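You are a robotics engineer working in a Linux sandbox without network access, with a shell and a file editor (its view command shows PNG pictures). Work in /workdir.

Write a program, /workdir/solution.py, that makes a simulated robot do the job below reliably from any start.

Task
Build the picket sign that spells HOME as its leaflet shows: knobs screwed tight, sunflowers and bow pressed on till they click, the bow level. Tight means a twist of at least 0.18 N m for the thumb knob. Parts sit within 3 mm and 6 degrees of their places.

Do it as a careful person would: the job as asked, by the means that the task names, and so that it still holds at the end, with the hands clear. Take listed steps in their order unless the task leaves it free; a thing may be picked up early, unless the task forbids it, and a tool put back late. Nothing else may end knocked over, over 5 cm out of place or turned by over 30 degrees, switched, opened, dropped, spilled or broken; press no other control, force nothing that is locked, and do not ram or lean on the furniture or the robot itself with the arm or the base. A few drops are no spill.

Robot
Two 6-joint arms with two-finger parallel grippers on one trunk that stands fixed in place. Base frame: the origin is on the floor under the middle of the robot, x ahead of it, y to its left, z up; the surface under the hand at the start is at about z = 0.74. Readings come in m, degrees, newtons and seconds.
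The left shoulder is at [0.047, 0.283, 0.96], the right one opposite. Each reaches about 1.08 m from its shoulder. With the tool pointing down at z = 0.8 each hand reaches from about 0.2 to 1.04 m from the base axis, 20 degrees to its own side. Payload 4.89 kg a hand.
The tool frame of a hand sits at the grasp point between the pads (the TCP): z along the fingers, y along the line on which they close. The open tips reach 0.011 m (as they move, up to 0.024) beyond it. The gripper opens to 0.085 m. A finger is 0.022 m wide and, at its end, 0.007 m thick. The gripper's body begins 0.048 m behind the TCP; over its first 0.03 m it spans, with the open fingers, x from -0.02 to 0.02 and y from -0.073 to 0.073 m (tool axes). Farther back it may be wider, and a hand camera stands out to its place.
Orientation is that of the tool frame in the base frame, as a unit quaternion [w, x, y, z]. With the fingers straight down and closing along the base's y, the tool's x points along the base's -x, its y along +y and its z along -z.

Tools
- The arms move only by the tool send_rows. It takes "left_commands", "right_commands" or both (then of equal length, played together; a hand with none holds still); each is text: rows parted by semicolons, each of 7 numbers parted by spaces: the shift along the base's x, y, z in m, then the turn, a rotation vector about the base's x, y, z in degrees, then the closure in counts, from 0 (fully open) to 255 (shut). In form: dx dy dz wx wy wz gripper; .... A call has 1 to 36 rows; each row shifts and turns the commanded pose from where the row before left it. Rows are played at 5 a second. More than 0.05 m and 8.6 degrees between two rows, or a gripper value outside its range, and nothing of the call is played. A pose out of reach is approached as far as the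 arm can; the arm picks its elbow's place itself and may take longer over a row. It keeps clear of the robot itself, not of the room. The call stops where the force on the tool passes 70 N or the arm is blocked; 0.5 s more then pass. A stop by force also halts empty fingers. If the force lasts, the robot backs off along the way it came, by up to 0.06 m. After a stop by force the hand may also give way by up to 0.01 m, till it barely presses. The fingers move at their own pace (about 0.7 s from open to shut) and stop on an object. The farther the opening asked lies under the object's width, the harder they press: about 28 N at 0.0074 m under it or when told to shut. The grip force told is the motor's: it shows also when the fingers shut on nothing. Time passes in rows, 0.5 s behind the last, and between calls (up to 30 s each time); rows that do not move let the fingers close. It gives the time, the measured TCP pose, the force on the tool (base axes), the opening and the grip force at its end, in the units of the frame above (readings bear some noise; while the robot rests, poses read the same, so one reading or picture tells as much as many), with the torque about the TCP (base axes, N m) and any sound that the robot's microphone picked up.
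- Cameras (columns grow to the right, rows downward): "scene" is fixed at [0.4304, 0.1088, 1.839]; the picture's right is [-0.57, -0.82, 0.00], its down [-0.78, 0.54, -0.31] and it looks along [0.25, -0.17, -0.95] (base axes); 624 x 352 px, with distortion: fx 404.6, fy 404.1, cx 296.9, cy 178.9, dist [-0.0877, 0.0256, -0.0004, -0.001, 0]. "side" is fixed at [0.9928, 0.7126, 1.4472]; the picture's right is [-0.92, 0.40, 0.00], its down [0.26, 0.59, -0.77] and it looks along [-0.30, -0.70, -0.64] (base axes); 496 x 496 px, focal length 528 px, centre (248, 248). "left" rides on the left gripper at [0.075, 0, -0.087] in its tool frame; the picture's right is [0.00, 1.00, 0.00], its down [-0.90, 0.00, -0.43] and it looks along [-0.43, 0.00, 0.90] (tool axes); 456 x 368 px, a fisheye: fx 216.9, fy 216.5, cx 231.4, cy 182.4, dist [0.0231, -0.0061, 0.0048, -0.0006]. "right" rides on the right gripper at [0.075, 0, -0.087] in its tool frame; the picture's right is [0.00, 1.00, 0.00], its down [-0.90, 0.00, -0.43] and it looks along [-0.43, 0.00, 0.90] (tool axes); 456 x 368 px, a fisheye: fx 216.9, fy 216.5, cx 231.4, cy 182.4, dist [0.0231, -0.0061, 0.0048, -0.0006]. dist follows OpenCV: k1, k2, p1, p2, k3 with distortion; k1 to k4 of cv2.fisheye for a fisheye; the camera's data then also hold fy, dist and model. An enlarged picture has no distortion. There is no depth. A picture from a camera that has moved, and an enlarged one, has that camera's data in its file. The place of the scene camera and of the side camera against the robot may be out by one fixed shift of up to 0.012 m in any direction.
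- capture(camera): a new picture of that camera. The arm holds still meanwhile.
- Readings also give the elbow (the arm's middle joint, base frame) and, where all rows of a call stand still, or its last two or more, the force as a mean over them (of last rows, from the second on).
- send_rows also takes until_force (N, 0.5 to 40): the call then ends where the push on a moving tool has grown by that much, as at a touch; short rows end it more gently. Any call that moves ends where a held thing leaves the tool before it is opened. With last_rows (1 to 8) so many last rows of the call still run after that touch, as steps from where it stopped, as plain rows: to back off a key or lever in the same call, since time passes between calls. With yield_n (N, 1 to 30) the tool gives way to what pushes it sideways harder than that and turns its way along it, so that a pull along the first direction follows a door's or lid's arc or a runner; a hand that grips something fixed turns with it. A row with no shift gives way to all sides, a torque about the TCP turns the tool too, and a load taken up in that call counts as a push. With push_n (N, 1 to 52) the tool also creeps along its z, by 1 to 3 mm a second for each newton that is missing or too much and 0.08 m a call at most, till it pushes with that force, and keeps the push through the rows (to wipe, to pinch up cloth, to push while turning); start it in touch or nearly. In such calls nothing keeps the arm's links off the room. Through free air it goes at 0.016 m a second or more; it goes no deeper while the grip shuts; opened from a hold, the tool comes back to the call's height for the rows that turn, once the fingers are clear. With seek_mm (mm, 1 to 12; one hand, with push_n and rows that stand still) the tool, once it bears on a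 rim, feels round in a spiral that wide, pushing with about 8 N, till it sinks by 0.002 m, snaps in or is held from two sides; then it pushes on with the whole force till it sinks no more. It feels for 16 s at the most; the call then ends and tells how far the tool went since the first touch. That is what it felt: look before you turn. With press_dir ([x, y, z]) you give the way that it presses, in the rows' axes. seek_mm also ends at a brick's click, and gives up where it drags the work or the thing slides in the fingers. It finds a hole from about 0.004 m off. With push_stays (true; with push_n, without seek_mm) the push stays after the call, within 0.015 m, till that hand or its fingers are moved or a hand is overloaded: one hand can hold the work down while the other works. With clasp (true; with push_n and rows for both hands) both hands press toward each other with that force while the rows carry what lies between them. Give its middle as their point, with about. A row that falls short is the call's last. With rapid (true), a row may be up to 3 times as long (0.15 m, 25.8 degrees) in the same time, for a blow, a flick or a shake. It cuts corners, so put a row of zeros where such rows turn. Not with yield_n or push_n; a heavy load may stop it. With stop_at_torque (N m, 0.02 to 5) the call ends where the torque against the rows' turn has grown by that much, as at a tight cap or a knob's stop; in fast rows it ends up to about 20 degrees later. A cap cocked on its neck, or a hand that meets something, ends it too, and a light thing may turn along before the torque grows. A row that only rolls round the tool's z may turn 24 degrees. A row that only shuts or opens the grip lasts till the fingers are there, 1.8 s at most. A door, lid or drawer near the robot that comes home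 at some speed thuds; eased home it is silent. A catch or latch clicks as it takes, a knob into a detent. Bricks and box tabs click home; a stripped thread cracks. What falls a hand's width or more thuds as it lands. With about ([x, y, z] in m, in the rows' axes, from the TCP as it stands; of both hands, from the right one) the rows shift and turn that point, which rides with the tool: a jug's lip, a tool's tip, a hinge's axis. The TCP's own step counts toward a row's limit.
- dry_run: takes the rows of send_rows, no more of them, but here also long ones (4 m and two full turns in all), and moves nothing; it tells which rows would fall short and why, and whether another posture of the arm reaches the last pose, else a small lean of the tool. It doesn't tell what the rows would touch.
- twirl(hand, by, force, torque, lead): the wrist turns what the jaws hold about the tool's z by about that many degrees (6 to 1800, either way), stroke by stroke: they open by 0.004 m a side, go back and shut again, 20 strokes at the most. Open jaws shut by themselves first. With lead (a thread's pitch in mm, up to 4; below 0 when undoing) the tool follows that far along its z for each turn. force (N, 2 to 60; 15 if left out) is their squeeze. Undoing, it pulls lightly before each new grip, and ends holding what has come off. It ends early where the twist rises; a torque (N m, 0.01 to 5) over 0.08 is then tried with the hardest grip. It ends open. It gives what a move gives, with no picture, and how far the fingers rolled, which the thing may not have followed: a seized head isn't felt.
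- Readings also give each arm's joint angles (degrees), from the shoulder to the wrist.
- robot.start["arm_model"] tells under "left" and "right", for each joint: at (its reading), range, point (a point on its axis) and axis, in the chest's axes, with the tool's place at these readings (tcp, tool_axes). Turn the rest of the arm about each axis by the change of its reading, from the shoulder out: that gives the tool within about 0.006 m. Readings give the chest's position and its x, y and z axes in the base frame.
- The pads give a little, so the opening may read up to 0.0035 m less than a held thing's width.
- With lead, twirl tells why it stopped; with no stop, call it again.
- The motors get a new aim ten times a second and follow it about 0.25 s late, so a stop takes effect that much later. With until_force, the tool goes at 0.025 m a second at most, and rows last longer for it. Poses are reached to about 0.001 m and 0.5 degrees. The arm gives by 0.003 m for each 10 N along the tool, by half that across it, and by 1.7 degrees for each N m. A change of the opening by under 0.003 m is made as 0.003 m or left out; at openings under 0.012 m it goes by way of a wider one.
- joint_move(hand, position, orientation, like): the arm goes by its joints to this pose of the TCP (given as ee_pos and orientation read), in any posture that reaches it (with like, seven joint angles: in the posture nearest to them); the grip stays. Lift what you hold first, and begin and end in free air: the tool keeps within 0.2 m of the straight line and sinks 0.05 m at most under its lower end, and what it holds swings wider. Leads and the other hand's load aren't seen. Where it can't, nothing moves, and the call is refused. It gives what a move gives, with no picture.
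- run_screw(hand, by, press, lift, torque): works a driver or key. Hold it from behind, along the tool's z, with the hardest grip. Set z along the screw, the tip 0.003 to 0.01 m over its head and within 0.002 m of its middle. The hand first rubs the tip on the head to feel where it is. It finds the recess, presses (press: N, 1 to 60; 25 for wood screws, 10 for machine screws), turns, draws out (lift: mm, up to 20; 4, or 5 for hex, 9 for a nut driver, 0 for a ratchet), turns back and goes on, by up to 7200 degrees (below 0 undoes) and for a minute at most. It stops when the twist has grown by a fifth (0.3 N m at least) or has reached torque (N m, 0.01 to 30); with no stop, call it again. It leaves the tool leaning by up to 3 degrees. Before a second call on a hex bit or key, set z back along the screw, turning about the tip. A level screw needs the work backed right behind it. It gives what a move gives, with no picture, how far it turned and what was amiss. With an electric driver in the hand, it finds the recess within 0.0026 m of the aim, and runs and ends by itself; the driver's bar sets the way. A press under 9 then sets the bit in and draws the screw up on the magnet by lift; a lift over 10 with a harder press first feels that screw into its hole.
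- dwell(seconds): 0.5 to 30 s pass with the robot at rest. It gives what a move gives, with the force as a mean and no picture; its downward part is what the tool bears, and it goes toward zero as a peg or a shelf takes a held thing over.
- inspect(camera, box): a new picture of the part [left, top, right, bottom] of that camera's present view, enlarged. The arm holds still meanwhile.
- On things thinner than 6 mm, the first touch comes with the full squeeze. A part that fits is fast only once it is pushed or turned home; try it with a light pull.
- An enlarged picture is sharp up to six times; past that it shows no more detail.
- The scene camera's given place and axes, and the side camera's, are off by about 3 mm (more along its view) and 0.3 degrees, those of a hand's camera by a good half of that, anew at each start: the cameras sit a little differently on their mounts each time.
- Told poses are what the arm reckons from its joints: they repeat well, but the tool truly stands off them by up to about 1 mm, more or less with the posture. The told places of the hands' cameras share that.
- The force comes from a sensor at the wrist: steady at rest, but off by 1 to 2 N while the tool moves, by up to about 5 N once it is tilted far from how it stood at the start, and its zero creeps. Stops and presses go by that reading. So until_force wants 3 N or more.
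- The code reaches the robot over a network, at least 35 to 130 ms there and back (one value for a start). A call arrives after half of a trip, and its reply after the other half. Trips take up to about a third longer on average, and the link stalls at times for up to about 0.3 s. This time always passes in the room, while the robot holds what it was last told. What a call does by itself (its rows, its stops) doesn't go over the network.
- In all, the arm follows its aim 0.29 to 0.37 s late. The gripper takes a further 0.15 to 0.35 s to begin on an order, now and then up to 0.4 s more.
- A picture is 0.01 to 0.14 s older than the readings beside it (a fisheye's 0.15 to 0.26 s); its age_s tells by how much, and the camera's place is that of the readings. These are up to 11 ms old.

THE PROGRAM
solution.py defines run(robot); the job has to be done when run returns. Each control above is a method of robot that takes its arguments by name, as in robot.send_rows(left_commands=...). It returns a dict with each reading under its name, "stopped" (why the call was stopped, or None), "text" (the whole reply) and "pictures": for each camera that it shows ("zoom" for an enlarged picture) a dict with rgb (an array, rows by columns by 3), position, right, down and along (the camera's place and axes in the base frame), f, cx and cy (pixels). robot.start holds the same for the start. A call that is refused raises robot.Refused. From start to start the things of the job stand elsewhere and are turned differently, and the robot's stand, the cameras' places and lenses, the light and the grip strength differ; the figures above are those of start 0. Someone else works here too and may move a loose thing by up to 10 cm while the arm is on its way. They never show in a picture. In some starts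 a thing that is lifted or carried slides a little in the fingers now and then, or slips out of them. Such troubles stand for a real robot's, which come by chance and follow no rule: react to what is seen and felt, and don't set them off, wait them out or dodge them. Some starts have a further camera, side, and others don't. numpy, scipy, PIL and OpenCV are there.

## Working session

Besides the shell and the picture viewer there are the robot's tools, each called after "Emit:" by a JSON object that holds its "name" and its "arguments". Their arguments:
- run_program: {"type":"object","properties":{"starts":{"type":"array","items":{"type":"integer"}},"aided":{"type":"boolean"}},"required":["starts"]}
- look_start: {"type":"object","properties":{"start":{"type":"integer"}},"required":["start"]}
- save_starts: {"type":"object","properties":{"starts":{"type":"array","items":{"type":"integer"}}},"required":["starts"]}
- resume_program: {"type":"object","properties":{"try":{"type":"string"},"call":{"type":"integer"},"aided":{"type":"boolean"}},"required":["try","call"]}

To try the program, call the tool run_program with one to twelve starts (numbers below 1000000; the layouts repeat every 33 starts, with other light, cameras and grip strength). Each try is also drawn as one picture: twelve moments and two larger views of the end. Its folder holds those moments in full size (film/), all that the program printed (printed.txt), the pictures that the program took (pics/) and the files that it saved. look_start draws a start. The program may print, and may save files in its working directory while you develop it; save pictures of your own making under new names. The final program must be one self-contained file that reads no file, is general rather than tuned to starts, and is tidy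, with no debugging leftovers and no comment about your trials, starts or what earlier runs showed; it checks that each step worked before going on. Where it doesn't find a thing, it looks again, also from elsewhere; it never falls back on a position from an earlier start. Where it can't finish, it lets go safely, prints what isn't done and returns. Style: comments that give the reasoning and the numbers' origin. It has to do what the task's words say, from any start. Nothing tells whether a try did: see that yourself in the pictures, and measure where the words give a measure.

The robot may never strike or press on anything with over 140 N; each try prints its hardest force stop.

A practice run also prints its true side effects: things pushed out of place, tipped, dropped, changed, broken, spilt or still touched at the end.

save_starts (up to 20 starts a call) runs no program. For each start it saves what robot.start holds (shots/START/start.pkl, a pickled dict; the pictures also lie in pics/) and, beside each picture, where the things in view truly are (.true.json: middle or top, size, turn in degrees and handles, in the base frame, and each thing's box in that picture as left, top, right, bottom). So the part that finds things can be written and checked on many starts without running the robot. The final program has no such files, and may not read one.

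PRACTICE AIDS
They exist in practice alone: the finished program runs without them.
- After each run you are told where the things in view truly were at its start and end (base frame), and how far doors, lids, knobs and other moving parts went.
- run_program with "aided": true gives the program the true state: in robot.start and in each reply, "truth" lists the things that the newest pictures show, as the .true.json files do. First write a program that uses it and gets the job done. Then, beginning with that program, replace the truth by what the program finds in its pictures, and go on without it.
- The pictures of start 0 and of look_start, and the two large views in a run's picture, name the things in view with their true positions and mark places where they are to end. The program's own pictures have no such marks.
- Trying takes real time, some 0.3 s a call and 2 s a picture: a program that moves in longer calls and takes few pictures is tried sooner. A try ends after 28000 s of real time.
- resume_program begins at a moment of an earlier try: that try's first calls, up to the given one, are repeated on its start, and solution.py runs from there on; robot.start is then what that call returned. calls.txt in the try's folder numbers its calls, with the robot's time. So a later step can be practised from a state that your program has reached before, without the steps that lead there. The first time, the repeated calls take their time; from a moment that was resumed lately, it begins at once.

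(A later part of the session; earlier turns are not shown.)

```bash
cd /workdir; cat src/60_scene.py
```

```text
# ---------------------------------------------------------------- what lies where

WIDE = (12, 9, 6, 4, 3, 2, 2, 1.4, 1, 1)  # search widths (mm) from a rough guess
CLOSE = (3, 2, 1.4, 1, 1)  # and from a good one
FINE = (1.4, 1, 0.7, 0.5, 0.5)  # and in a close-up
FLAT = (15, 15, 6, 0.2, 0.2, 20)  # spreads of a part that lies flat
FREE = (15, 15, 15, 25, 25, 20)  # of one that leans on something
STILL = (0.1,) * 6  # and of one whose pose is only to be tested


class Unfinished(Exception):
    """The job can't go on; the text says why."""


def coverage(view, part, others=()):
    """The share of the part's place in a picture that has the part's colours."""
    spread = np.random.default_rng(0)
    corners = part.model.solids[0].corners
    pairs = corners[spread.integers(len(corners), size=(400, 2))]
    share = spread.random((400, 1))
    points = pairs[:, 0] * share + pairs[:, 1] * (1 - share)
    points = carry(part.pose, 0.9 * points + 0.1 * corners.mean(0))
    pixels = view.project(points)
    seen = view.inside(pixels) & ~view.blocked(points, view.gripper + list(others))
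    if np.count_nonzero(seen) < 20:
        return 0.0
    columns, rows = np.round(pixels[seen]).astype(int).T
    classes = colour_classes(view.paint[rows, columns])
    return float(np.any([classes[name] for name in FOOTPRINTS[part.kind][0]], 0).mean())


def face_colours(views, pose, height, half=24):
    """A plaque's face as the pictures show it, at a millimetre a cell."""
    steps = np.arange(-half, half + 1)
    points = carry(pose, np.stack(np.broadcast_arrays(steps[:, None], steps[None], height), -1) * MM)
    return np.mean([cv2.remap(view.paint, view.project(points).astype(np.float32), None,
                              cv2.INTER_LINEAR) for view in views], 0)


def read_plaque(views, pose):
    """Which plaque this is and which way is up: the name and the pose turned to match."""
    turns = [pose @ frame(axes=rot_z(turn)) for turn in (0, 90, 180, 270)]
    leafy = colour_classes(face_colours(views, pose, 22))
    if np.mean(leafy['leaf'] | leafy['green']) > 0.25:
        # The post is bare wood, the only thing on the wreath that is redder than the board's shade.
        spot = frame((POST_X * MM, 0, 0))
        redness = [face_colours(views, turned @ spot, POST_SHOULDER, 4)[..., 0].mean()
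                   for turned in turns]
        note('      wreath', np.array(redness))  #DEV
        return 'wreath', turns[int(np.argmax(redness))]
    scores = {}
    for letter, corners in LETTERS.items():
        stencil = np.zeros((43, 43), np.float32)
        cv2.fillPoly(stencil, [np.round((np.array(corners)[:, ::-1] + 21) * 2).astype(np.int32)], 1,
                     shift=1)
        for index, turned in enumerate(turns):
            face = face_colours(views, turned, 16)[..., 2]
            scores[letter, index] = cv2.matchTemplate(face, stencil, cv2.TM_CCOEFF_NORMED).max()
    letter, index = max(scores, key=scores.get)
    note('      letters', {l: round(float(max(v for k, v in scores.items() if k[0] == l)), 2) for l in LETTERS})  #DEV
    return (letter, turns[index]) if scores[letter, index] > 0.5 else ('plaque', pose)


class Scene:
    """The robot's picture of the table, and the looking and travelling that keep it true."""

    def __init__(self, robot):
        self.robot = robot
        self.arms = [Arm(robot, 'left'), Arm(robot, 'right')]
        self.room, self.back = None, None
        self.loose, self.mounted = [], []
        self.vacated = []  # (model, pose) of the places where a part has lain flat

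    def others(self, part=None):
        """The bodies of everything but this part."""
        parts = [self.back] + self.loose + self.mounted
        return [body for other in parts if other is not part for body in other.bodies]

    # ---- getting about

    @staticmethod
    def berth(arm):
        """Where an arm waits: drawn back, and as far to its side as the room allows."""
        return arm.nearest(frame([0.42, 0.52 * arm.sense, 1.02], DOWN))

    def park(self, arm):
        if np.linalg.norm((arm.pose - self.berth(arm))[:3, 3]) > 0.02:
            self.go(arm, self.berth(arm))

    @staticmethod
    def extent(arm, pose):
        """Points on the hand and on what it holds, with the tool at a pose."""
        held = [carry(pose @ arm.load.hold, arm.load.part.model.corners)] if arm.load else []
        return np.vstack([hand_at(pose, arm.opening)] + held)

    def off_leaflet(self, arm, pose):
        return clearance(self.extent(arm, pose), self.room.leaflet if self.room else [])

    def standoff(self, arm, pose, margin=0.02):
        """A pose to look from: this one, drawn back till it is in reach and off the leaflet."""
        pose = arm.nearest(pose)
        for _ in range(40):
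            if self.off_leaflet(arm, pose) > margin:
                break
            pose = arm.nearest(shifted(pose, -0.01 * self.room.leaflet[0][1][:3, 0]))
        return pose

    def go(self, arm, goal):
        """Up, across and down; round the leaflet's front if it is near.

        A part is carried low and slowly, 25 mm over the tallest thing, so that a fall does little.
        """
        held = arm.load and arm.load.part
        tallest = max([FACE_Z + PEG_TOP * MM] + [part.corners[:, 2].max()
                                                 for part in self.loose + self.mounted if part is not held])
        hanging = max(pose[2, 3] - self.extent(arm, pose)[:, 2].min()
                      for pose in arm.path(arm.pose, goal, 1)[::3] + [goal])
        height = tallest + hanging + (0.025 if held else 0.04)
        start, end = (arm.nearest(shifted(pose, UP * max(0, height - pose[2, 3])))
                      for pose in (arm.pose, goal))
        route = [start, end]
        if min(self.off_leaflet(arm, pose) for pose in arm.path(start, end, 0.02)) < 0.012:
            foot = self.room.leaflet[0][1]
            # 0.13 m in front of the foot, the hand and its camera can spin freely.
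            route[1:1] = [arm.nearest(shifted(pose, -foot[:3, 0] * max(
                0, carry(inverse(foot), pose[:3, 3])[0] + 0.13))) for pose in (start, end)]
        stopped = arm.move(*route, goal, step=0.03 if arm.load else 0.045)
        if LEFT_THE_TOOL in stopped:  # late news of a part that is already known to be gone
            self.go(arm, goal)
        elif stopped:
            raise Unfinished(f'the {arm.side} arm met something on its way')

    def travel(self, arm, goal):
        """Bring one arm to a pose, with the other one out of its way."""
        self.park(self.arms[arm is self.arms[0]])
        self.go(arm, goal)

    def arm_for(self, part):
        return self.arms[int(part.middle[1] < self.back.pose[1, 3])]

    # ---- finding the parts

    def sweep(self, x, spin):
        """Whole pictures from along the table, each arm taking its half."""
        views = []
        for arm in self.arms:
            own = []
            for out in np.array([0.08, 0.27, 0.46]) * arm.sense - 0.04:
                self.travel(arm, arm.nearest(frame([x, out, 1.03], rot_z(spin * arm.sense) @ DOWN)))
                own.append(arm.picture())
                if self.room is None:
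                    arm.bound = max(arm.bound, Room(own).bound(arm.sense))
            views += own
        return views

    def survey(self):
        """Find the fixed things and all parts that aren't mounted yet."""
        views = []
        for attempt in range(3):
            # First from over the middle; then from the near edge, where the floor is no backdrop.
            near = self.room.table[:, 0].min() if self.room else 0.45
            views += self.sweep(*[(0.72, 90), (near + 0.05, 0), (near + 0.2, 0)][attempt])
            if self.room is None:
                room = Room(views)
                if room.board is None or (not room.leaflet and attempt < 2):
                    continue
                self.room = room
                for arm in self.arms:
                    arm.bound = room.bound(arm.sense)
            missing = self.take_stock(views)
            if not missing:
                return
        if self.back is None:
            raise Unfinished("the sign's back wasn't found")
        # What isn't on the table may have fallen onto the sign.
        for arm, kind in itertools.product(self.arms, missing):
            part = Part(kind, shifted(self.back.pose, [0, 0.07 * arm.sense, 0]))
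            if (sum(other.kind == kind for other in self.loose + self.mounted) < KIT[kind]
                    and self.refind(part, self.overlook(arm, part))):
                self.loose.append(part)

    def take_stock(self, views):
        """List the loose parts; returns the kinds of which some are missing."""
        plan = Plan(views, self.room.table.min(0), self.room.table.max(0), 0.002, room=self.room)
        known = self.mounted + [self.back] if self.back else []
        for part in known:
            plan.open &= ~plan.area(part.surround(0.004))
        self.loose, missing = [], []
        for kind, count in KIT.items():
            count -= sum(part.kind == kind for part in known)
            matches = plan.search(kind, count) if count else []
            if len(matches) < count:
                missing.append(kind)
            note('  stock', kind, [(round(float(s), 2), (p[:2] * 1000).round().tolist(), float(h)) for s, p, h in matches])  #DEV
            for _, place, turn in matches:
                part = Part(kind, frame(place - UP * TOPS[kind] * MM, rot_z(turn)))
                if kind == 'back':
                    self.back = part
                else:
                    self.loose.append(part)
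        return missing

    # ---- keeping track of the sign

    def calibrate(self, arm):
        """Fit the camera's mount and the back's pose to views from all round the back."""
        for _ in range(3):
            views = []
            bearing = arm.posture(frame(self.back.middle, DOWN)).bearing
            for spin, pitch in ((0, 0), (75, 0), (150, 0), (0, 20), (-75, 0), (-150, 0)):
                axes = rot_z(spin + bearing) @ rot([0, pitch, 0]) @ DOWN
                self.travel(arm, self.standoff(arm, frame(self.back.middle - 0.13 * axes[:, 2], axes)))
                views.append(arm.picture(self.back.surround(0.01)))
            pose = fit_pose(BACK, self.back.pose, views, WIDE[:5], FLAT).pose
            mount, pose = fit_mount(BACK, pose, views, FACE_Z)
            shares = [fit_pose(BACK, pose, [view], (1,), STILL).share for view in views]
            note('calibrated', arm.side, mount[:3, 3] * 1000, rotvec(mount[:3, :3]), show(pose), np.array(shares))  #DEV
            if min(shares) > 0.4 * max(shares) > 0.12:  # it lay still for all of them
                break
            self.find_sign(arm)
        else:
            raise Unfinished("the sign's back couldn't be measured")
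        # The brass hanger marks the sign's top: it is yellower than the board on the other side.
        ends = alike(pose, BARE_PLAQUE)
        blues = [np.mean([view.paint[tuple(np.round(pixel[::-1]).astype(int))][1] for view in views
                          for pixel in view.project(carry(end, HANGER)) if view.inside(pixel)])
                 for end in ends]
        note('    hanger', np.array(blues))  #DEV
        arm.mount, self.back.pose = mount, ends[int(np.argmin(blues))]

    def move_sign(self, pose):
        self.back.pose = frame(np.r_[pose[:2, 3], FACE_Z], rot_z(heading(pose)))
        for part in self.mounted:
            part.pose = self.back.pose @ part.seat

    def fit_sign(self, views, guess):
        self.move_sign(guess)
        riders = [(part.model, part.pose, self.others(part))
                  for part in self.mounted if part.model in (PICKET, RAIL)]
        return fit_pose(BACK, guess, views, (3, 2, 2, 1.4, 1.4), (3, 3, 0.1, 0.02, 0.02, 1.5),
                        self.others(self.back), riders=riders)

    def follow_sign(self, views, shifts=(-5, 0, 5)):
        """Keep track of the sign, which slides a little as it is worked on; False if it is gone.

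        A wide search would take a shadow's edge for the back's, so several narrow ones are made.
        """
        before = self.back.pose
        fit = self.fit_sign(views, before)
        note('    sign', [v.number for v in views], (fit.pose - before)[:3, 3] * 1000, 'turn %.2f' % (heading(fit.pose) - heading(before)), 'share %.2f' % fit.share, fit.count)  #DEV
        if fit.share < 0.38 or len(shifts) > 3:
            guesses = [before @ frame((x * MM, y * MM, 0), rot_z(turn))
                       for x, y, turn in itertools.product(shifts, (-5, 0, 5), (-2.5, 0, 2.5))]
            fit = max((self.fit_sign(views, guess) for guess in guesses), key=lambda fit: fit.share)
            note('    sign search', (fit.pose - before)[:3, 3] * 1000, 'turn %.2f' % (heading(fit.pose) - heading(before)), 'share %.2f' % fit.share, fit.count)  #DEV
        self.move_sign(fit.pose if fit.share > 0.3 else before)
        return fit.share > 0.3

    def find_sign(self, arm):
        """Search for the sign from three sides, as someone may have moved it by up to 0.1 m."""
        views, middle = [], self.back.middle
        for offset in ([0, 0.12, 0.22], [0.1, 0, 0.22], [0, -0.12, 0.22]):
            self.travel(arm, self.standoff(arm, frame(middle + offset, DOWN)))
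            views.append(arm.picture())
        plan = Plan(views, middle[:2] - 0.28, middle[:2] + 0.28, 0.002, room=self.room)
        for part in self.loose:
            if not (arm.load and arm.load.part is part):
                plan.open &= ~plan.area(part.corners, 0.003)
        for _, place, turn in plan.search('sign', 1):
            before = heading(self.back.pose)
            self.move_sign(frame(place, rot_z(before + wrap(turn - before, 180))))
            note('    FIND SIGN', show(self.back.pose))  #DEV
            # The pickets' tips draw the colour match toward the sign's top.
            if self.follow_sign(views, (-15, -10, -5, 0, 5)):
                return
        raise Unfinished("the sign isn't to be seen")

    # ---- measuring a loose part

    def overlook(self, arm, part, spin=0):
        """A whole picture from over a part, with the fingers spread out of the way."""
        if arm.opening < 0.06:
            arm.aim_jaws(FULL_OPENING)
        self.travel(arm, self.standoff(arm, frame(part.middle + 0.16 * UP, rot_z(spin) @ DOWN)))
        return arm.picture()

    def refind(self, part, view):
        """Search a wide picture for a part, which someone may have moved by up to 0.1 m."""
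        half = 0.115 + part.model.radius
        plan = Plan([view], part.middle[:2] - half, part.middle[:2] + half, 0.0015, room=self.room)
        plan.explain([other for other in [self.back] + self.mounted + self.loose if other is not part],
                     view.eye)
        matches = plan.search(part.kind, 1)
        note('    refind', [(round(float(s), 2), ((p - part.middle)[:2] * 1000).round().tolist(), float(h)) for s, p, h in matches])  #DEV
        for _, place, turn in matches:
            part.name = part.kind
            part.pose = frame(place - UP * TOPS[part.kind] * MM, rot_z(turn))
        return bool(matches)

    def locate(self, part, arm, spin=0):
        """Measure a loose part's pose from three sides; gives the pictures, or None if it's gone."""
        wide = self.overlook(arm, part, spin)
        if not self.refind(part, wide):
            return None
        views, height = [wide], max(0.1, part.model.radius)
        for offset in ([-0.04, 0.06 * arm.sense, height], [0.04, -0.06 * arm.sense, height]):
            pose = frame(part.middle + rot_z(spin) @ offset, rot_z(spin) @ DOWN)
            self.travel(arm, self.standoff(arm, pose))
            views.append(arm.picture(part.surround(0.025 if self.on_sign(part) else 0.012)))
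        fit = self.best_pose(part, views, self.first_guesses(part, wide))
        if part.kind == 'plaque':
            part.name, part.pose = read_plaque(views[1:], fit.pose)
            fit = self.best_pose(part, views, [part.pose])
        part.pose = fit.pose
        there = all(self.shows(view, part) for view in views[1:])
        note('  located', part.name, show(part.pose), 'share %.2f' % fit.share, 'views', views[0].number, '' if there else 'NOT THERE')  #DEV
        return views if there else None

    def on_sign(self, part):
        return within(carry(self.back.pose, PANEL.corners)[:, :2], part.corners).any()

    def first_guesses(self, part, view):
        """Poses that fit the colour match, which knows neither the height nor a plaque's way up."""
        ray = (view.eye - part.middle) / (view.eye - part.middle)[2]
        heights = (0, 0.014, 0.028, 0.042) if self.on_sign(part) else (0,)
        turns = (0, 90) if part.kind == 'plaque' else (0,)
        return [shifted(part.pose, ray * height) @ frame(axes=rot_z(turn))
                for height in heights for turn in turns]

    def shows(self, view, part):
        """Whether the part's colours and edges are where it is believed to be."""
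        others = self.others(part)
        covered = coverage(view, part, others)
        share = fit_pose(part.model, part.pose, [view], (1.4,), STILL, others).share
        note('      shows', view.number, 'covered %.2f share %.2f' % (covered, share))  #DEV
        return covered > 0.15 and share > 0.22

    def best_pose(self, part, views, guesses):
        """The part's pose: flat, unless a leaning one fits clearly better."""
        model, others = part.model, self.others(part)
        level = [frame(guess[:3, 3], rot(swing(guess[:3, 2], UP)) @ guess[:3, :3]) for guess in guesses]
        flat = max((fit_pose(model, guess, views, WIDE, FLAT, others) for guess in level),
                   key=lambda fit: fit.share)
        middle = frame(model.middle)
        lean = 40 if model.period == ROUND else 10
        guesses = guesses + [flat.pose @ middle @ frame(axes=rot(lean * way)) @ inverse(middle)
                             for way in np.vstack([np.eye(3)[:2], -np.eye(3)[:2]])
                             if part.kind != 'rail' or way[0]]
        spread = FREE if part.kind != 'rail' else FREE[:4] + (0.5, 20)  # a rail's roll hardly shows
        free = max((fit_pose(model, guess, views, WIDE, spread, others) for guess in guesses),
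                   key=lambda fit: fit.share)
        note('      flat %.2f' % flat.share, show(flat.pose), 'free %.2f' % free.share, show(free.pose))  #DEV
        return flat if free.share < flat.share + 0.05 or tilt(free.pose) < 1.5 else free
```

```bash
cd /workdir; cat src/70_handling.py
```

```text
# ---------------------------------------------------------------- picking up and putting down

GIVE = 0.3 * MM  # how far the arm gives along the tool for each newton
SQUEEZE = 0.0  # the opening that asks for the full grip


def lean_cost(tool):
    return lean_of(tool) / 30 + (lean_of(tool) / 28) ** 2


class Handling(Scene):
    """Choosing a grasp, taking a part with it and laying it down again."""

    # ---- planning

    def picks(self, part, mounting):
        """All ways to take a part where it lies, as (cost, arm, grasp), cheapest first."""
        leaning = tilt(part.pose) > 3
        if part.model.period == ROUND:  # turn its frame so that spin 0 closes along a level line
            axis = part.pose[:3, 2]
            level = unit(np.cross(UP, axis * [1, 1, 0] if 1 < tilt(part.pose) < 179 else [1, 0, 0]))
            across = unit(np.cross(level, axis))
            part.pose = frame(part.pose[:3, 3], np.c_[across, np.cross(axis, across), axis])
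        found = []
        for faces in GRIPS[part.kind].faces:
            if mounting:
                pitches = [] if faces.pitch is None else range(-faces.pitch, faces.pitch + 1, 5)
            else:
                pitches = range(-180, 180, 10) if part.kind in TUMBLING else range(-30, 31, 10)
            for spin, pitch, offset, lift in itertools.product(faces.spins, pitches, faces.offsets,
                                                               (0, 2, 4) if leaning else (0,)):
                grasp = Grasp(faces, spin, pitch, offset, part.pose[2, :3] * lift * MM)
                tool = part.pose @ grasp.tool
                if not grasp.firm or lean_of(tool) > 50:
                    continue
                cost = (grasp.cost + lean_cost(tool) + abs(lean_and_spin(tool[:3, :3])[1]) / 400
                        + 3 * part.failed.count(grasp.name))
                found += [(cost + (arm is not self.arm_for(part)), arm, grasp)
                          for arm in self.arms if self.may_go(arm, tool)]
        return sorted(found, key=lambda pick: pick[0])

    def may_go(self, arm, tool):
        """Whether an arm can work at this pose and just above it, clear of the parked one."""
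        other = self.arms[arm is self.arms[0]]
        return (arm.reaches(tool) and arm.reaches(shifted(tool, 0.035 * UP))
                and arm.sense * (tool[1, 3] - self.berth(other)[1, 3]) > 0.18)

    def crowding(self, tool, opening, bodies):
        """A cost for how near the hand comes to things; infinite where it would hit them."""
        points = hand_at(tool, opening)
        board = [(prism(self.room.board / MM, TABLE_Z / MM - 9, BOARD_Z / MM), np.eye(4))]
        ground = min(points[:, 2].min() - TABLE_Z, clearance(points, board))
        gap = min(clearance(points, bodies), clearance(points, self.room.leaflet) - 0.008)
        if ground < 0 or gap < -1.5 * MM:
            return np.inf
        return (max(0.0, 1.5 - ground / MM) + max(0.0, 4 - gap / MM)) / 1.5

    def plan(self, part, picks, goals):
        """The cheapest way to carry a part, or None; goals(grasp) gives (cost, pose) to end in."""
        best, others = Carry(None, None, None, None, np.inf), self.others(part)
        for cost, arm, grasp in picks:
            if cost >= best.cost:
                break
            tool = part.pose @ grasp.tool
            # Wide jaws forgive more; narrow ones fit between neighbours.
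            crowded, opening = min(
                (self.crowding(tool, opening, others) + extra, opening) for extra, opening in
                ((0, grasp.width + 0.016), (1, grasp.width + 0.008)))
            if cost + crowded >= best.cost:
                continue
            ends = [(cost + crowded + extra + lean_cost(goal @ grasp.tool)
                     + turn_between(goal @ grasp.tool, tool) / 400, goal) for extra, goal in goals(grasp)]
            for total, goal in sorted(ends, key=lambda end: end[0]):
                if total < best.cost and self.may_go(arm, goal @ grasp.tool):
                    total += self.crowding(goal @ grasp.tool, grasp.width + 0.004, others)
                    if total < best.cost:
                        best = Carry(arm, grasp, opening, goal, total)
        return best

    def plan_mounting(self, part, target):
        goals = [(0, goal) for goal in alike(target, part.model)]
        return self.plan(part, self.picks(part, True), lambda grasp: goals)

    def free_spots(self, part, target):
        """Flat places to put a part down: bare table, or the two lanes of the board beside the
        back, which carry no support sticks. The nearest to the target come first."""
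        others, spots = self.others(part), []
        low, high = part.model.corners.min(0) - 0.012, part.model.corners.max(0) + 0.012
        patch = list(itertools.product(np.linspace(low[0], high[0], 16),
                                       np.linspace(low[1], high[1], 16), [0.006]))
        for x, y in itertools.product(np.arange(-0.13, 0.3, 0.03), np.arange(-0.57, 0.58, 0.03)):
            lane = 0.18 < abs(y) < 0.25
            pose = frame(np.r_[carry(self.back.pose, [x, y, 0])[:2], BOARD_Z if lane else TABLE_Z],
                         self.back.pose[:3, :3])
            area = carry(pose, patch)
            on_board = within(self.room.board, area)
            if ((on_board.all() and np.ptp(area[:, 1]) < 0.09 if lane else not on_board.any())
                    and within(self.room.table, area, 0.02).all()):
                spots.append(pose)
        spots += [pose for model, pose in self.vacated if model is part.model]
        spots = [pose for pose in spots
                 if clearance(carry(pose, patch), others + self.room.leaflet) > 0.008]
        return sorted(spots, key=lambda pose: np.linalg.norm((pose - target)[:2, 3]))

    @staticmethod
    def lay_downs(part, grasp, spot):
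        """Poses in which to let a part go on a spot, with their costs. The hand can't lean more
        than 45 degrees, but a small part rights itself from 20, and one that is upside down gains
        by being laid on its side."""
        found, spun = [], rot_z(grasp.spin)
        turns = range(0, 360, 30 if part.kind in TUMBLING else 180)
        for left in {grasp.pitch - np.clip(grasp.pitch, -lean, lean) for lean in (25, 35, 45)}:
            if left and (part.kind not in TUMBLING or 20 < abs(left) > tilt(part.pose) - 50):
                continue
            tipped = frame(axes=spun @ rot([0, -left, 0]) @ spun.T)
            lowest = min(carry(tipped, part.model.corners)[:, 2].min(),
                         hand_at(tipped @ grasp.tool, grasp.width)[:, 2].min() - 1.5 * MM)
            cost = abs(left) / 12 + 8 * (abs(left) > 20)
            found += [(cost, shifted(spot @ frame(axes=rot_z(turn)) @ tipped, -lowest * UP))
                      for turn in turns]
        return found

    def plan_restaging(self, part, target):
        """A way to lay a part down somewhere from where it can be mounted."""
        picks, plans = self.picks(part, False), [Carry(None, None, None, None, np.inf)]
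        lying, tried = part.pose, []
        for spot in self.free_spots(part, target):
            if any(np.linalg.norm((spot - other)[:2, 3]) < 0.05 for other in tried):
                continue
            part.pose = spot
            onward = self.plan_mounting(part, target).cost
            part.pose = lying
            if onward < 5:
                tried.append(spot)
                plans.append(self.plan(part, picks, functools.partial(self.lay_downs, part, spot=spot)))
                plans[-1].cost += onward
            if plans[-1].cost < 6 or len(tried) > 7:
                break
        return min(plans, key=lambda plan: plan.cost)

    # ---- taking

    @staticmethod
    def touch_down(arm, way, steps, force=5):
        """Move by the steps (mm) along a direction till something pushes back; short steps stop
        more gently. Tells whether something did."""
        return bool(arm.play([np.r_[way * step * MM, 0, 0, 0] for step in steps], until_force=force))

    def hover(self, arm, tool, opening):
        arm.aim_jaws(opening)
        self.travel(arm, self.standoff(arm, shifted(tool, -0.045 * tool[:3, 2]), 0.005))

    def straddle(self, arm, tool):
        """Bring the open fingers down round a part; False if they land on something."""
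        way = tool[:3, 2]
        arm.settle(shifted(tool, -0.027 * way))
        touched = self.touch_down(arm, way, [4] * 5 + [2, 2, 1, 1, 1])
        short = (tool - arm.pose)[:3, 3] @ way
        if touched and short > 2.5 * MM:
            note('    BLOCKED', short)  #DEV
            return False
        arm.settle(shifted(tool, -way * (short + MM if touched else 0)))
        return True

    def refit(self, part, views):
        """Improve a located part's pose with a further picture; False if it has been moved."""
        if not self.shows(views[-1], part):
            note('    MOVED')  #DEV
            return False
        lean = 0.2 if tilt(part.pose) < 1 else 2
        part.pose = fit_pose(part.model, part.pose, views, CLOSE, (2, 2, 2, lean, lean, 2),
                             self.others(part)).pose
        note('    refit', show(part.pose))  #DEV
        return True

    def close_on(self, part, plan, views):
        """Go in, correcting the aim with a picture before and after, and shut the jaws."""
        arm, grasp = plan.arm, plan.grasp
        self.hover(arm, part.pose @ grasp.tool, plan.opening)
        views = views + [arm.picture(part.surround(0.008))]
        if not self.refit(part, views):
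            return False
        if not self.straddle(arm, part.pose @ grasp.tool):
            part.failed.append(grasp.name)
            return False
        if not self.refit(part, views + [arm.picture(part.surround(0.006))]):
            return False
        aside, way = (part.pose @ grasp.tool - arm.pose)[:3, 3], arm.pose[:3, 2]
        arm.settle(shifted(arm.pose, aside - way * (aside @ way)))
        arm.jaws(SQUEEZE)
        note('    gripped', arm.opening, 'hold', show(inverse(arm.pose) @ part.pose))  #DEV
        if -4.5 * MM < arm.opening - grasp.width < 2 * MM:  # the pads may give by 3.5 mm
            return True
        note('    WRONG WIDTH')  #DEV
        part.failed.append(grasp.name)
        arm.jaws(plan.opening)
        return False

    def take(self, part, plan, views):
        """Pick a part up; returns the load, or None."""
        arm = plan.arm
        if not self.close_on(part, plan, views):
            arm.slide(-0.04 * arm.pose[:3, 2])
            return None
        hold = inverse(arm.pose) @ part.pose
        # The pads centre the part between them, while it still lies at the height it had.
        hold = shifted(hold, [0, -carry(hold, plan.grasp.centre)[1], 0])
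        arm.load = load = Load(arm, part, plan.grasp, hold)
        self.look_at_load(load, (1.5, 1, 0.2, 0.3, 0.3, 2))
        if self.touch_down(arm, UP, [5] * 6, 6):  # no part weighs a newton, so it is caught
            note('    CAUGHT')  #DEV
            part.failed.append(plan.grasp.name)
            self.let_go(load)
            return None
        part.fast = False
        if tilt(load.origin) < 1 and load.origin[2, 3] < FACE_Z - 0.004:
            self.vacated.append((part.model, load.origin))
        return load

    def look_at_load(self, load, spread=None):
        """Measure how the part sits in the jaws; tells whether it was seen well.

        Without a spread, it is taken for one that may have slid down or swung between the pads.
        """
        part, far = load.part, spread is None
        spread = spread or (0.5, 0.2, 2, 0.3, 1.5, 0.7)
        if part.kind == 'sunflower':  # its heart alone doesn't show a lean
            spread = spread[:3] + STILL[3:]
        part.pose = load.pose
        view = load.arm.picture(part.surround(0.005))

        def fit_from(hold):
            return fit_pose(part.model, view.tool @ hold, [view], (4,) + CLOSE, spread,
                            axes=view.tool[:3, :3])

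        fit = fit_from(load.hold)
        if far and fit.share < 0.5:
            pads = frame(carry(load.hold, load.grasp.centre))
            best = max((fit_from(shifted(pads, [x, 0, z]) @ frame(axes=rot([0, pitch, 0]))
                                 @ inverse(pads) @ load.hold)
                        for x, z, pitch in itertools.product((-0.004, 0, 0.004), (0, 0.005),
                                                             (-14, -7, 0, 7, 14))),
                       key=lambda fit: fit.share)
            note('    SLID? %.2f %.2f' % (fit.share, best.share))  #DEV
            fit = best if best.share > fit.share + 0.1 else fit
        hold, part.pose = inverse(view.tool) @ fit.pose, fit.pose
        note('    in hand', view.number, 'shift', (hold - load.hold)[:3, 3] * 1000, 'turn', rotvec(hold[:3, :3] @ load.hold[:3, :3].T), 'share %.2f' % fit.share, 'w', load.arm.opening)  #DEV
        load.hold = hold
        return fit.share > 0.25

    # ---- putting down

    @staticmethod
    def unload(arm):
        """Draw back till the tool no longer presses, or it would spring forward when opened."""
        for _ in range(4):
            if arm.force[2] > 2.5:
                arm.slide(UP * GIVE * (arm.force[2] + 1), rest=2)

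    def let_go(self, load, spare=0.003):
        """Take the push off, open just enough and draw the fingers out."""
        arm = load.arm
        arm.load, load.part.pose = None, load.pose
        self.unload(arm)
        arm.jaws(load.width + spare)
        arm.slide(-0.03 * arm.pose[:3, 2], 0.01)

    def put_down(self, load, goal):
        self.travel(load.arm, shifted(load.tool_for(goal), UP * 0.03))
        self.look_at_load(load)
        if not load.arm.move(shifted(load.tool_for(goal), UP * 0.008), rest=0, until_force=6):
            self.touch_down(load.arm, -UP, [1] * 22, 4)
        self.let_go(load, 0.01)

    def set_aside(self, load):
        """Lay a part down flat on a free place, or else where it was taken from."""
        part, others = load.part, self.others(load.part)
        note('    SET ASIDE')  #DEV
        for spot in self.free_spots(part, load.origin):
            goal = nearest_alike(spot, part.model, load.pose)
            tool = load.tool_for(goal)
            if self.may_go(load.arm, tool) and self.crowding(tool, load.width + 0.01, others) < 2:
                return self.put_down(load, goal)
        return self.put_down(load, load.origin)

    @staticmethod
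    def give_up_load(arm):
        """After a slip: the part lies somewhere below the hand."""
        load, arm.load = arm.load, None
        note('    DROPPED at', show(load.pose), arm.reply['time_s'])  #DEV
        load.part.pose = frame(np.r_[load.pose[:2, 3], BOARD_Z], rot_z(heading(load.pose)))
        arm.jaws(load.width + 0.004)
```

```bash
cd /workdir; cat src/80_job.py; cat dev/off.py dev/redo.py
```

```text
# ---------------------------------------------------------------- the job

def leaflet_steps():
    """The leaflet's order: each part's name and its place (mm) on the back."""
    outer, inner = COLUMNS[::3], COLUMNS[1:3]
    return (
        [(colour + ' picket', (0, y, 0)) for colour, y in zip(['white', 'green'] * 2, COLUMNS)]
        + [('rail', (x, 0, PLANK)) for x in ROWS[::-1]]
        + [('knob', (x, y, 2 * PLANK)) for y in outer for x in ROWS[::-1]]
        + [('sunflower', (x, y, 2 * PLANK)) for y in inner for x in ROWS[::-1]]
        + [(name, (0, y, PLANK)) for name, y in zip(['H', 'wreath', 'M', 'E'], COLUMNS)]
        + [('bow', (POST_X, COLUMNS[1], PLANK + POST_SHOULDER))])


TWIST = 0.25  # N m for a knob: the 0.18 asked for, with room for the sensor's error
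CLICKING = ('sunflower', 'bow')


def has_clicked(arm):
    return 'snap' in arm.heard or 'click' in arm.heard


class Job(Handling):
    """The leaflet's steps, each checked by touch and by sight."""

    def place_of(self, spot):
        return self.back.pose @ frame(np.array(spot) * MM)

    def host_of(self, part, spot):
        """The part that this one goes onto."""
        if part.kind == 'plaque':
            return next(other for other in self.mounted if other.spot == (0, spot[1], 0))
        if part.kind == 'bow':
            return next(other for other in self.mounted if other.name == 'wreath')
        return self.back

    # ---- putting a part on

    def look_from_above(self, load, host, seat):
        """Hold the part just over its place, a little aside so that the camera sees that place."""
        arm, grip = load.arm, GRIPS[load.part.kind]
        tool = load.tool_for(host.pose @ seat)
        inward = np.sign(tool[:3, 1] @ (arm.base - tool[:3, 3]))
        aside = tool[:3, :2] @ (grip.aside * [1, inward]) * [1, 1, 0]
        self.travel(arm, self.standoff(arm, shifted(tool, aside + UP * (grip.entry + 0.045)), 0.005))
        return self.follow_sign([arm.picture(self.back.surround(0.02))])

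    def sight(self, load, host, seat):
        """Measure both the part and what it goes onto; as one camera sees both from one pose, its
        own errors cancel.

        seat is the part's place in the host's frame. Returns the tool's pose for it, or None if
        the part can't be put on as it is held.
        """
        arm, part = load.arm, load.part
        if not self.look_from_above(load, host, seat):
            self.find_sign(arm)
            self.look_from_above(load, host, seat)
        if not self.look_at_load(load):
            return None
        foot = (host.pose @ seat)[:3, 3]
        if host is self.back:  # of the pegs that the part takes, the one nearest to the camera
            body, eye = part.model.at(host.pose @ seat), (arm.pose @ arm.mount)[:3, 3]
            feet = carry(host.pose, outline(list(itertools.product(ROWS, COLUMNS)), seat[2, 3] / MM + 3))
            foot = min((foot for foot in feet if clearance(foot[None], body) < 0),
                       key=lambda foot: np.linalg.norm(foot - eye))
        close = arm.picture(foot + UP * GRIPS[part.kind].entry + 0.014 * SIX_WAYS)
        fit = fit_pose(host.model, host.pose, [close], FINE, (1, 1, 0.05, 0.01, 0.01, 0.01),
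                       self.others(host))
        note('    host', close.number, (fit.pose - host.pose)[:3, 3] * 1000, 'share %.2f' % fit.share, fit.count, 'UNSEEN' * (fit.share < 0.4))  #DEV
        tool = load.tool_for((fit.pose if fit.share > 0.4 else host.pose) @ seat)
        # A knob is turned about the tool's axis, so it has to lie on that axis.
        askew = part.kind == 'knob' and (lean_of(tool) > 3 or np.hypot(*load.hold[:2, 3]) > 2 * MM)
        if askew or not arm.reaches(tool) or self.crowding(tool, load.width, self.others(part)) > 99:
            note('    BAD HOLD', show(load.hold), arm.reaches(tool), self.crowding(tool, load.width, self.others(part)))  #DEV
            return None
        return tool

    def insert(self, load, tool):
        """Lower the part onto its pegs, feeling for them if it lands on top; tells if it is on."""
        arm, grip = load.arm, GRIPS[load.part.kind]

        def height():
            return arm.pose[2, 3] - tool[2, 3]

        tool = shifted(tool, np.array(MISS.pop(len(self.mounted), (0, 0, 0))) * MM)  #DEV
        if arm.move(shifted(tool, UP * (grip.entry + 0.012)), rest=0, until_force=8):
            note('    IN THE WAY', height())  #DEV
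            return False
        arm.settle(shifted(tool, UP * (grip.entry + 0.004)))
        quick = max(0, round((grip.entry / MM - 7) / 3))
        self.touch_down(arm, -UP, [1] * 9 + [3] * quick + [1] * 10)
        note('    down: height %.1f' % (height() * 1000), 'off', (arm.pose - tool)[:2, 3] * 1000, 'force', arm.force, bool(arm.reply['stopped']), arm.heard)  #DEV
        halfway = (grip.entry + grip.rest) / 2
        home = min(halfway, grip.rest + 2 * MM)
        if home < height() < grip.entry + MM:  # on a chamfer, or it rubs: a firmer push will do
            self.touch_down(arm, -UP, [1] * round((height() - grip.rest) / MM + 6), 9)
            note('    PUSHED: height %.1f' % (height() * 1000), 'off', (arm.pose - tool)[:2, 3] * 1000, arm.heard)  #DEV
        if height() > halfway:  # only then: on a part that is on, the spiral would drag the sign
            arm.wait(2, push_n=10, seek_mm=3, press_dir=[0, 0, -1])
            note('    SEEK: height %.1f' % (height() * 1000), 'off', (arm.pose - tool)[:2, 3] * 1000, 'force', arm.force, bool(arm.reply['stopped']), arm.heard)  #DEV
        strayed = np.linalg.norm((arm.pose - tool)[:2, 3]) > 6 * MM  # it has slid off sideways
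        return has_clicked(arm) or height() < home and not strayed

    def put_on(self, load, host, seat):
        """Tells whether the part could be brought onto its pegs."""
        load.arm.heard = ''
        for _ in range(3):
            tool = self.sight(load, host, seat)
            if tool is None:
                break
            if self.insert(load, tool):
                return True
            self.unload(load.arm)
            if self.touch_down(load.arm, UP, [2] * 14, 8):  # it is on after all, and holds
                return True
        return False

    # ---- fastening

    def screw(self, arm):
        """Run a knob down its six turns of 1 mm; tells whether it ended tight."""
        start = arm.pose[2, 3]
        for _ in range(5):
            stopped = arm.read(self.robot.twirl(hand=arm.side, by=1800, force=15, torque=TWIST,
                                                lead=1.0))['stopped']
            note('    twirl: sunk %.1f' % ((start - arm.pose[2, 3]) * 1000), 'force', arm.force, extras(arm.reply))  #DEV
            if stopped or start - arm.pose[2, 3] > 0.008:  # any deeper, the tips would meet the rail
                break
        arm.jaws(0.04)
        arm.slide(0.03 * UP, 0.01)
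        return 'torque asked for' in (stopped or '')

    @staticmethod
    def press(arm, most):
        """Push down by about 3 N a step till it clicks: a sunflower takes 10 N, the bow 20 N.
        Sinking by 3 mm with no click means that the fingers slide."""
        start = arm.pose[2, 3]
        for _ in range(20):
            if has_clicked(arm) or arm.force[2] > most or start - arm.pose[2, 3] > 3 * MM:
                break
            arm.slide(-UP * 1.5 * MM, rest=2)
        note('    press: sunk %.1f' % ((start - arm.pose[2, 3]) * 1000), 'force', arm.force, arm.heard or 'NO CLICK')  #DEV
        return has_clicked(arm)

    def fasten(self, load):
        """Finish what the part needs and leave it; tells whether it is fast."""
        if load.part.kind == 'knob':
            load.arm.load = None
            return self.screw(load.arm)
        fast = load.part.kind not in CLICKING or self.press(load.arm, 30)
        self.let_go(load)
        return fast

    def fasten_again(self, load):
        """A second go at a part that stands on its peg: grip a knob anew, or press on the top of
        the others with shut fingers, which don't slide."""
        arm, part = load.arm, load.part
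        tool = load.tool_for(part.pose)
        note('    AGAIN')  #DEV
        if part.kind == 'knob':
            self.hover(arm, tool, load.width + 0.012)
            return self.straddle(arm, tool) and self.screw(arm)
        top = np.r_[part.pose[:2, 3], part.corners[:, 2].max() + tip_reach(0)]
        tool = frame(top, rot_z(lean_and_spin(tool[:3, :3])[1]) @ DOWN)
        self.hover(arm, tool, 0)
        arm.settle(shifted(tool, UP * 0.008))
        self.touch_down(arm, -UP, [1] * 14)
        fast = self.press(arm, 36)
        arm.slide(0.04 * UP, 0.01)
        return fast

    def level_bow(self, load, place):
        """Turn the bow on its post till it is level."""
        arm = load.arm
        note('    LEVEL BOW')  #DEV
        tool = load.tool_for(load.part.pose)
        self.hover(arm, tool, load.width + 0.008)
        if self.straddle(arm, tool):
            arm.jaws(SQUEEZE)
            arm.move(load.tool_for(frame(load.part.pose[:3, 3], place[:3, :3])), until_force=10)
        self.let_go(load)

    # ---- checking

    def check(self, arm, part, host, seat):
        """Look at a part that has been put on from two sides, and set its pose to what is seen.
        Returns how far it stands over its place, or None if it isn't there."""
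        part.pose = host.pose @ seat
        arm.aim_jaws(FULL_OPENING)
        axes, views = rot_z(lean_and_spin(arm.pose[:3, :3])[1]) @ DOWN, []
        for side in (1, -1):
            offset = 0.04 * side * axes[:, 1] + 0.1 * UP
            self.go(arm, self.standoff(arm, frame(part.middle + offset, axes)))
            if not views:
                self.follow_sign([arm.picture(self.back.surround(0.02))])
                part.pose = host.pose @ seat
            views.append(arm.picture(part.surround(0.01)))
        place, others = part.pose, self.others(part)
        # The others' height has been felt; a knob's hasn't, as the fingers regrip it all the time.
        heights = (0, 0.003, 0.006) if part.kind == 'knob' else (0,)
        fits = [fit_pose(part.model, shifted(place, UP * height), views, CLOSE,
                         (2, 2, 0.05, 0.01, 0.01, 4), others) for height in heights]
        note('    check', views[0].number, (fits[0].pose - place)[:2, 3] * 1000, 'turn %.2f' % wrap(heading(fits[0].pose) - heading(place)), 'shares', np.array([f.share for f in fits]))  #DEV
        fit = max(fits, key=lambda fit: fit.share + 0.1 * (fit is fits[0]))
        if fit.share < 0.3 or np.linalg.norm((fit.pose - place)[:2, 3]) > 0.004:
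            note('    NOT IN PLACE')  #DEV
            return None
        part.pose = fit.pose
        return fit.pose[2, 3] - place[2, 3]

    def mount(self, load, goal, spot):
        """Put the held part on at the goal pose; tells whether it sits there and is fast."""
        part, arm = load.part, load.arm
        host = self.host_of(part, spot)
        seat = inverse(self.place_of(host.spot)) @ goal
        if not self.put_on(load, host, seat):
            self.set_aside(load)
            return False
        part.fast = self.fasten(load)
        height = self.check(arm, part, host, seat)
        if height is not None and (not part.fast or part.kind == 'knob' and height > 2 * MM):
            part.fast = self.fasten_again(load)
            height = self.check(arm, part, host, seat)
        for _ in range(2):
            if (part.kind == 'bow' and height is not None
                    and abs(wrap(heading(part.pose) - heading(self.back.pose), 180)) > 3):
                self.level_bow(load, host.pose @ seat)
                height = self.check(arm, part, host, seat)
        return part.fast and height is not None and height < 2 * MM

    @staticmethod
    def sits(part, place):
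        """Whether a part that has been fastened is within the task's 3 mm and 6 degrees."""
        pose = nearest_alike(part.pose, part.model, place)
        turn = tilt(pose) if part.model.period == ROUND else turn_between(pose, place)
        return part.fast and np.linalg.norm((pose - place)[:3, 3]) < 3 * MM and turn < 6

    # ---- the steps

    def next_part(self, name, target):
        """The loose part to use: of those that may be the one named, the nearest to its place."""
        fitting = [part for part in self.loose if part.name == name]
        unread = [part for part in self.loose if part.name == 'plaque' and name in (*LETTERS, 'wreath')]
        side = np.sign(carry(inverse(self.back.pose), target[:3, 3])[1].round(3))
        return min(fitting or unread, default=None, key=lambda part: (
            np.linalg.norm(part.middle - target[:3, 3]) + part.put_off - self.on_sign(part)
            - 3 * side * np.clip(part.middle[1] - self.back.pose[1, 3], -0.1, 0.1)))

    def bring(self, part, views, spot):
        """One go with a located part: mount it, or lay it so that it can be mounted next time."""
        target = self.place_of(spot)
        plan = self.plan_mounting(part, target)
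        direct = plan.cost < 9
        if not direct:
            other = self.plan_restaging(part, target)
            plan, direct = (other, False) if other.cost < np.inf else (plan, True)
        if plan.cost == np.inf:  # it may be easier once its neighbours are gone, or seen anew
            note('  NO PLAN')  #DEV
            part.put_off += 1
            return False
        note('  plan', 'direct' if direct else 'RESTAGE', plan.arm.side, plan.grasp.name, 'pitch', plan.grasp.pitch, 'open %.0f' % (plan.opening * 1000), 'cost %.1f' % plan.cost, 'goal', show(plan.goal))  #DEV
        try:
            load = self.take(part, plan, views)
            if load and direct:
                return self.mount(load, plan.goal, spot)
            if load:
                self.put_down(load, plan.goal)
        except Dropped:
            self.give_up_load(plan.arm)
        return False

    def do_step(self, name, spot):
        misses = 0
        for _ in range(14):  # reading the plaques alone may take four rounds
            part = self.next_part(name, self.place_of(spot))
            views = part and self.locate(part, self.arm_for(part), (0, 45, -45)[misses % 3])
            if not views or part.name == 'plaque':
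                misses += 1
                note('  MISS', misses)  #DEV
                if part is None or misses % 2 == 0:
                    self.survey()
            elif part.name == name and (self.sits(part, self.place_of(spot))
                                        or self.bring(part, views, spot)):
                part.spot, part.seat = spot, inverse(self.back.pose) @ part.pose
                self.loose.remove(part)
                self.mounted.append(part)
                return
        raise Unfinished(f"the {name} didn't go on")

    def steps_left(self):
        done = [part.spot for part in self.mounted]
        return [(name, spot) for name, spot in leaflet_steps() if spot not in done]

    def look_over(self):
        """See the finished sign once more; a top part that has left its place is loose again."""
        for arm in self.arms:
            own = [part for part in self.mounted
                   if part.spot[1] * arm.sense > 0 and part.model not in (PICKET, RAIL)]
            points, views = np.vstack([part.surround(0.005) for part in own]), []
            arm.aim_jaws(FULL_OPENING)
            for x in (0, 0.09):
                self.travel(arm, self.standoff(arm, frame(points.mean(0) + [x, 0, 0.11], DOWN)))
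                views.append(arm.picture(points))
            self.follow_sign(views)
            for part in own:
                if not any(self.shows(view, part) for view in views):
                    note('  GONE', part.name, part.spot)  #DEV
                    self.mounted.remove(part)
                    self.loose.append(part)

    def prepare(self):
        for arm in self.arms:
            self.park(arm)
        self.survey()
        for arm in self.arms[::-1]:
            self.calibrate(arm)

    def build(self):
        for _ in range(2):
            for name, spot in self.steps_left():
                checkpoint(self, '%02d' % len(self.mounted))  #DEV
                note('STEP', len(self.mounted), name, spot, 't', max(a.reply['time_s'] for a in self.arms))  #DEV
                self.do_step(name, spot)
                if len(self.mounted) == STOP: return  #DEV
            self.look_over()
            if not self.steps_left():
                return

    def withdraw(self):
        """Lay down what is still held and take both hands clear."""
        for arm in sorted(self.arms, key=lambda arm: arm.pose[2, 3]):
            try:
                if arm.load:
                    self.set_aside(arm.load)
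            except Dropped:
                self.give_up_load(arm)
            self.park(arm)


MISS, STOP = {}, 99  #DEV
def run(robot):
    robot = Counted(robot)  #DEV
    if STATE: globals()['Job'] = functools.partial(restore, blob=STATE, cls=globals()['Job'])  #DEV
    job = Job(robot)
    if STATE: job.prepare = lambda: 0  #DEV
    try:
        job.prepare()
        job.build()
    except (Unfinished, robot.Refused) as reason:
        print('Stopped:', reason)
    try:
        job.withdraw()
    except (Unfinished, robot.Refused) as reason:
        print("The hands couldn't be taken clear:", reason)
    left = [name for name, _ in job.steps_left()]
    print('Not mounted: ' + ', '.join(left) if left else 'The sign is finished.')
# offline: whole program + helpers; job(run,'09') rebuilds the Job of a checkpoint without a robot
import glob,json,sys,time,pickle,base64
exec(''.join(open(f).read() for f in sorted(glob.glob('/workdir/src/*.py'))))
_t=open('/workdir/dev/vis.py').read().split('\n'); exec('\n'.join(_t[2:]))
def note(*a,level=1):
    if level==1 and VERB: print(*a)
VERB=True
class _R:
    n=0
    def __init__(s): s.start=pickle.load(open('/workdir/shots/0/start.pkl','rb'))
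def job(run,name):
    v=VERB; j=restore(_R(),base64.b64encode(open('/workdir/runs/%s/state_%s.pkl'%(run,name),'rb').read()),Job); return j
_lv=lv
def lv(run,n):
    v=_lv(run,n); v.load=[]; return v
exec(open('/workdir/dev/off.py').read())
import re
def redo(run,step,kind,spot,k=0):
    t=open('/workdir/runs/%s/log.txt'%run).read(); t=t[t.index('STEP %d '%step):]
    l=[l for l in t.split('\n') if 'located' in l][k]; n=int(re.search(r'views (\d+)',l).group(1))
    j=job(run,'%02d'%step); views=[lv(run,n+i) for i in range(3)]
    for a in j.arms: a.bound=min(a.bound,j.room.table[:,1].max()+.1 if a.sense>0 else -j.room.table[:,1].min()-.003)
    p=j.next_part(kind,j.place_of(spot))
    j.refind(p,views[0]); p.pose=j.best_pose(p,views,j.first_guesses(p,views[0])).pose
    return j,p,views
def tell(pl,p): print('   ',pl.cost if pl.arm is None else (pl.arm.side,pl.grasp.name,pl.grasp.pitch,'open',pl.opening,'cost %.1f'%pl.cost,'leans %.0f %.0f'%(lean_of(p.pose@pl.grasp.tool),lean_of(pl.goal@pl.grasp.tool)),show(pl.goal)))
if __name__=='__main__':
  for a in (('015_start1',3,'green picket',(0,-99,0)),('015_start13',3,'green picket',(0,-99,0)),('015_start8',7,'knob',(-62,99,18)),('015_start18',9,'knob',(-62,-99,18)),('015_start8',4,'rail',(62,0,9)),('015_start4',18,'bow',(18,33,34.7))):
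    j,p,views=redo(*a); print(a,show(p.pose))
    for turn in ((0,) if p.kind!='bow' else (0,90,-90,180)):
        if turn:
            mid=p.middle; p.pose=frame(mid,rot_z(169)@rot([0,turn,0]))@frame(-p.model.middle); p.pose[2,3]+=0.74-p.corners[:,2].min()
        t=time.time(); tell(j.plan_mounting(p,j.place_of(a[3])),p); t1=time.time(); tell(j.plan_restaging(p,j.place_of(a[3])),p); print('    t %.1f %.1f'%(t1-t,time.time()-t1))
```

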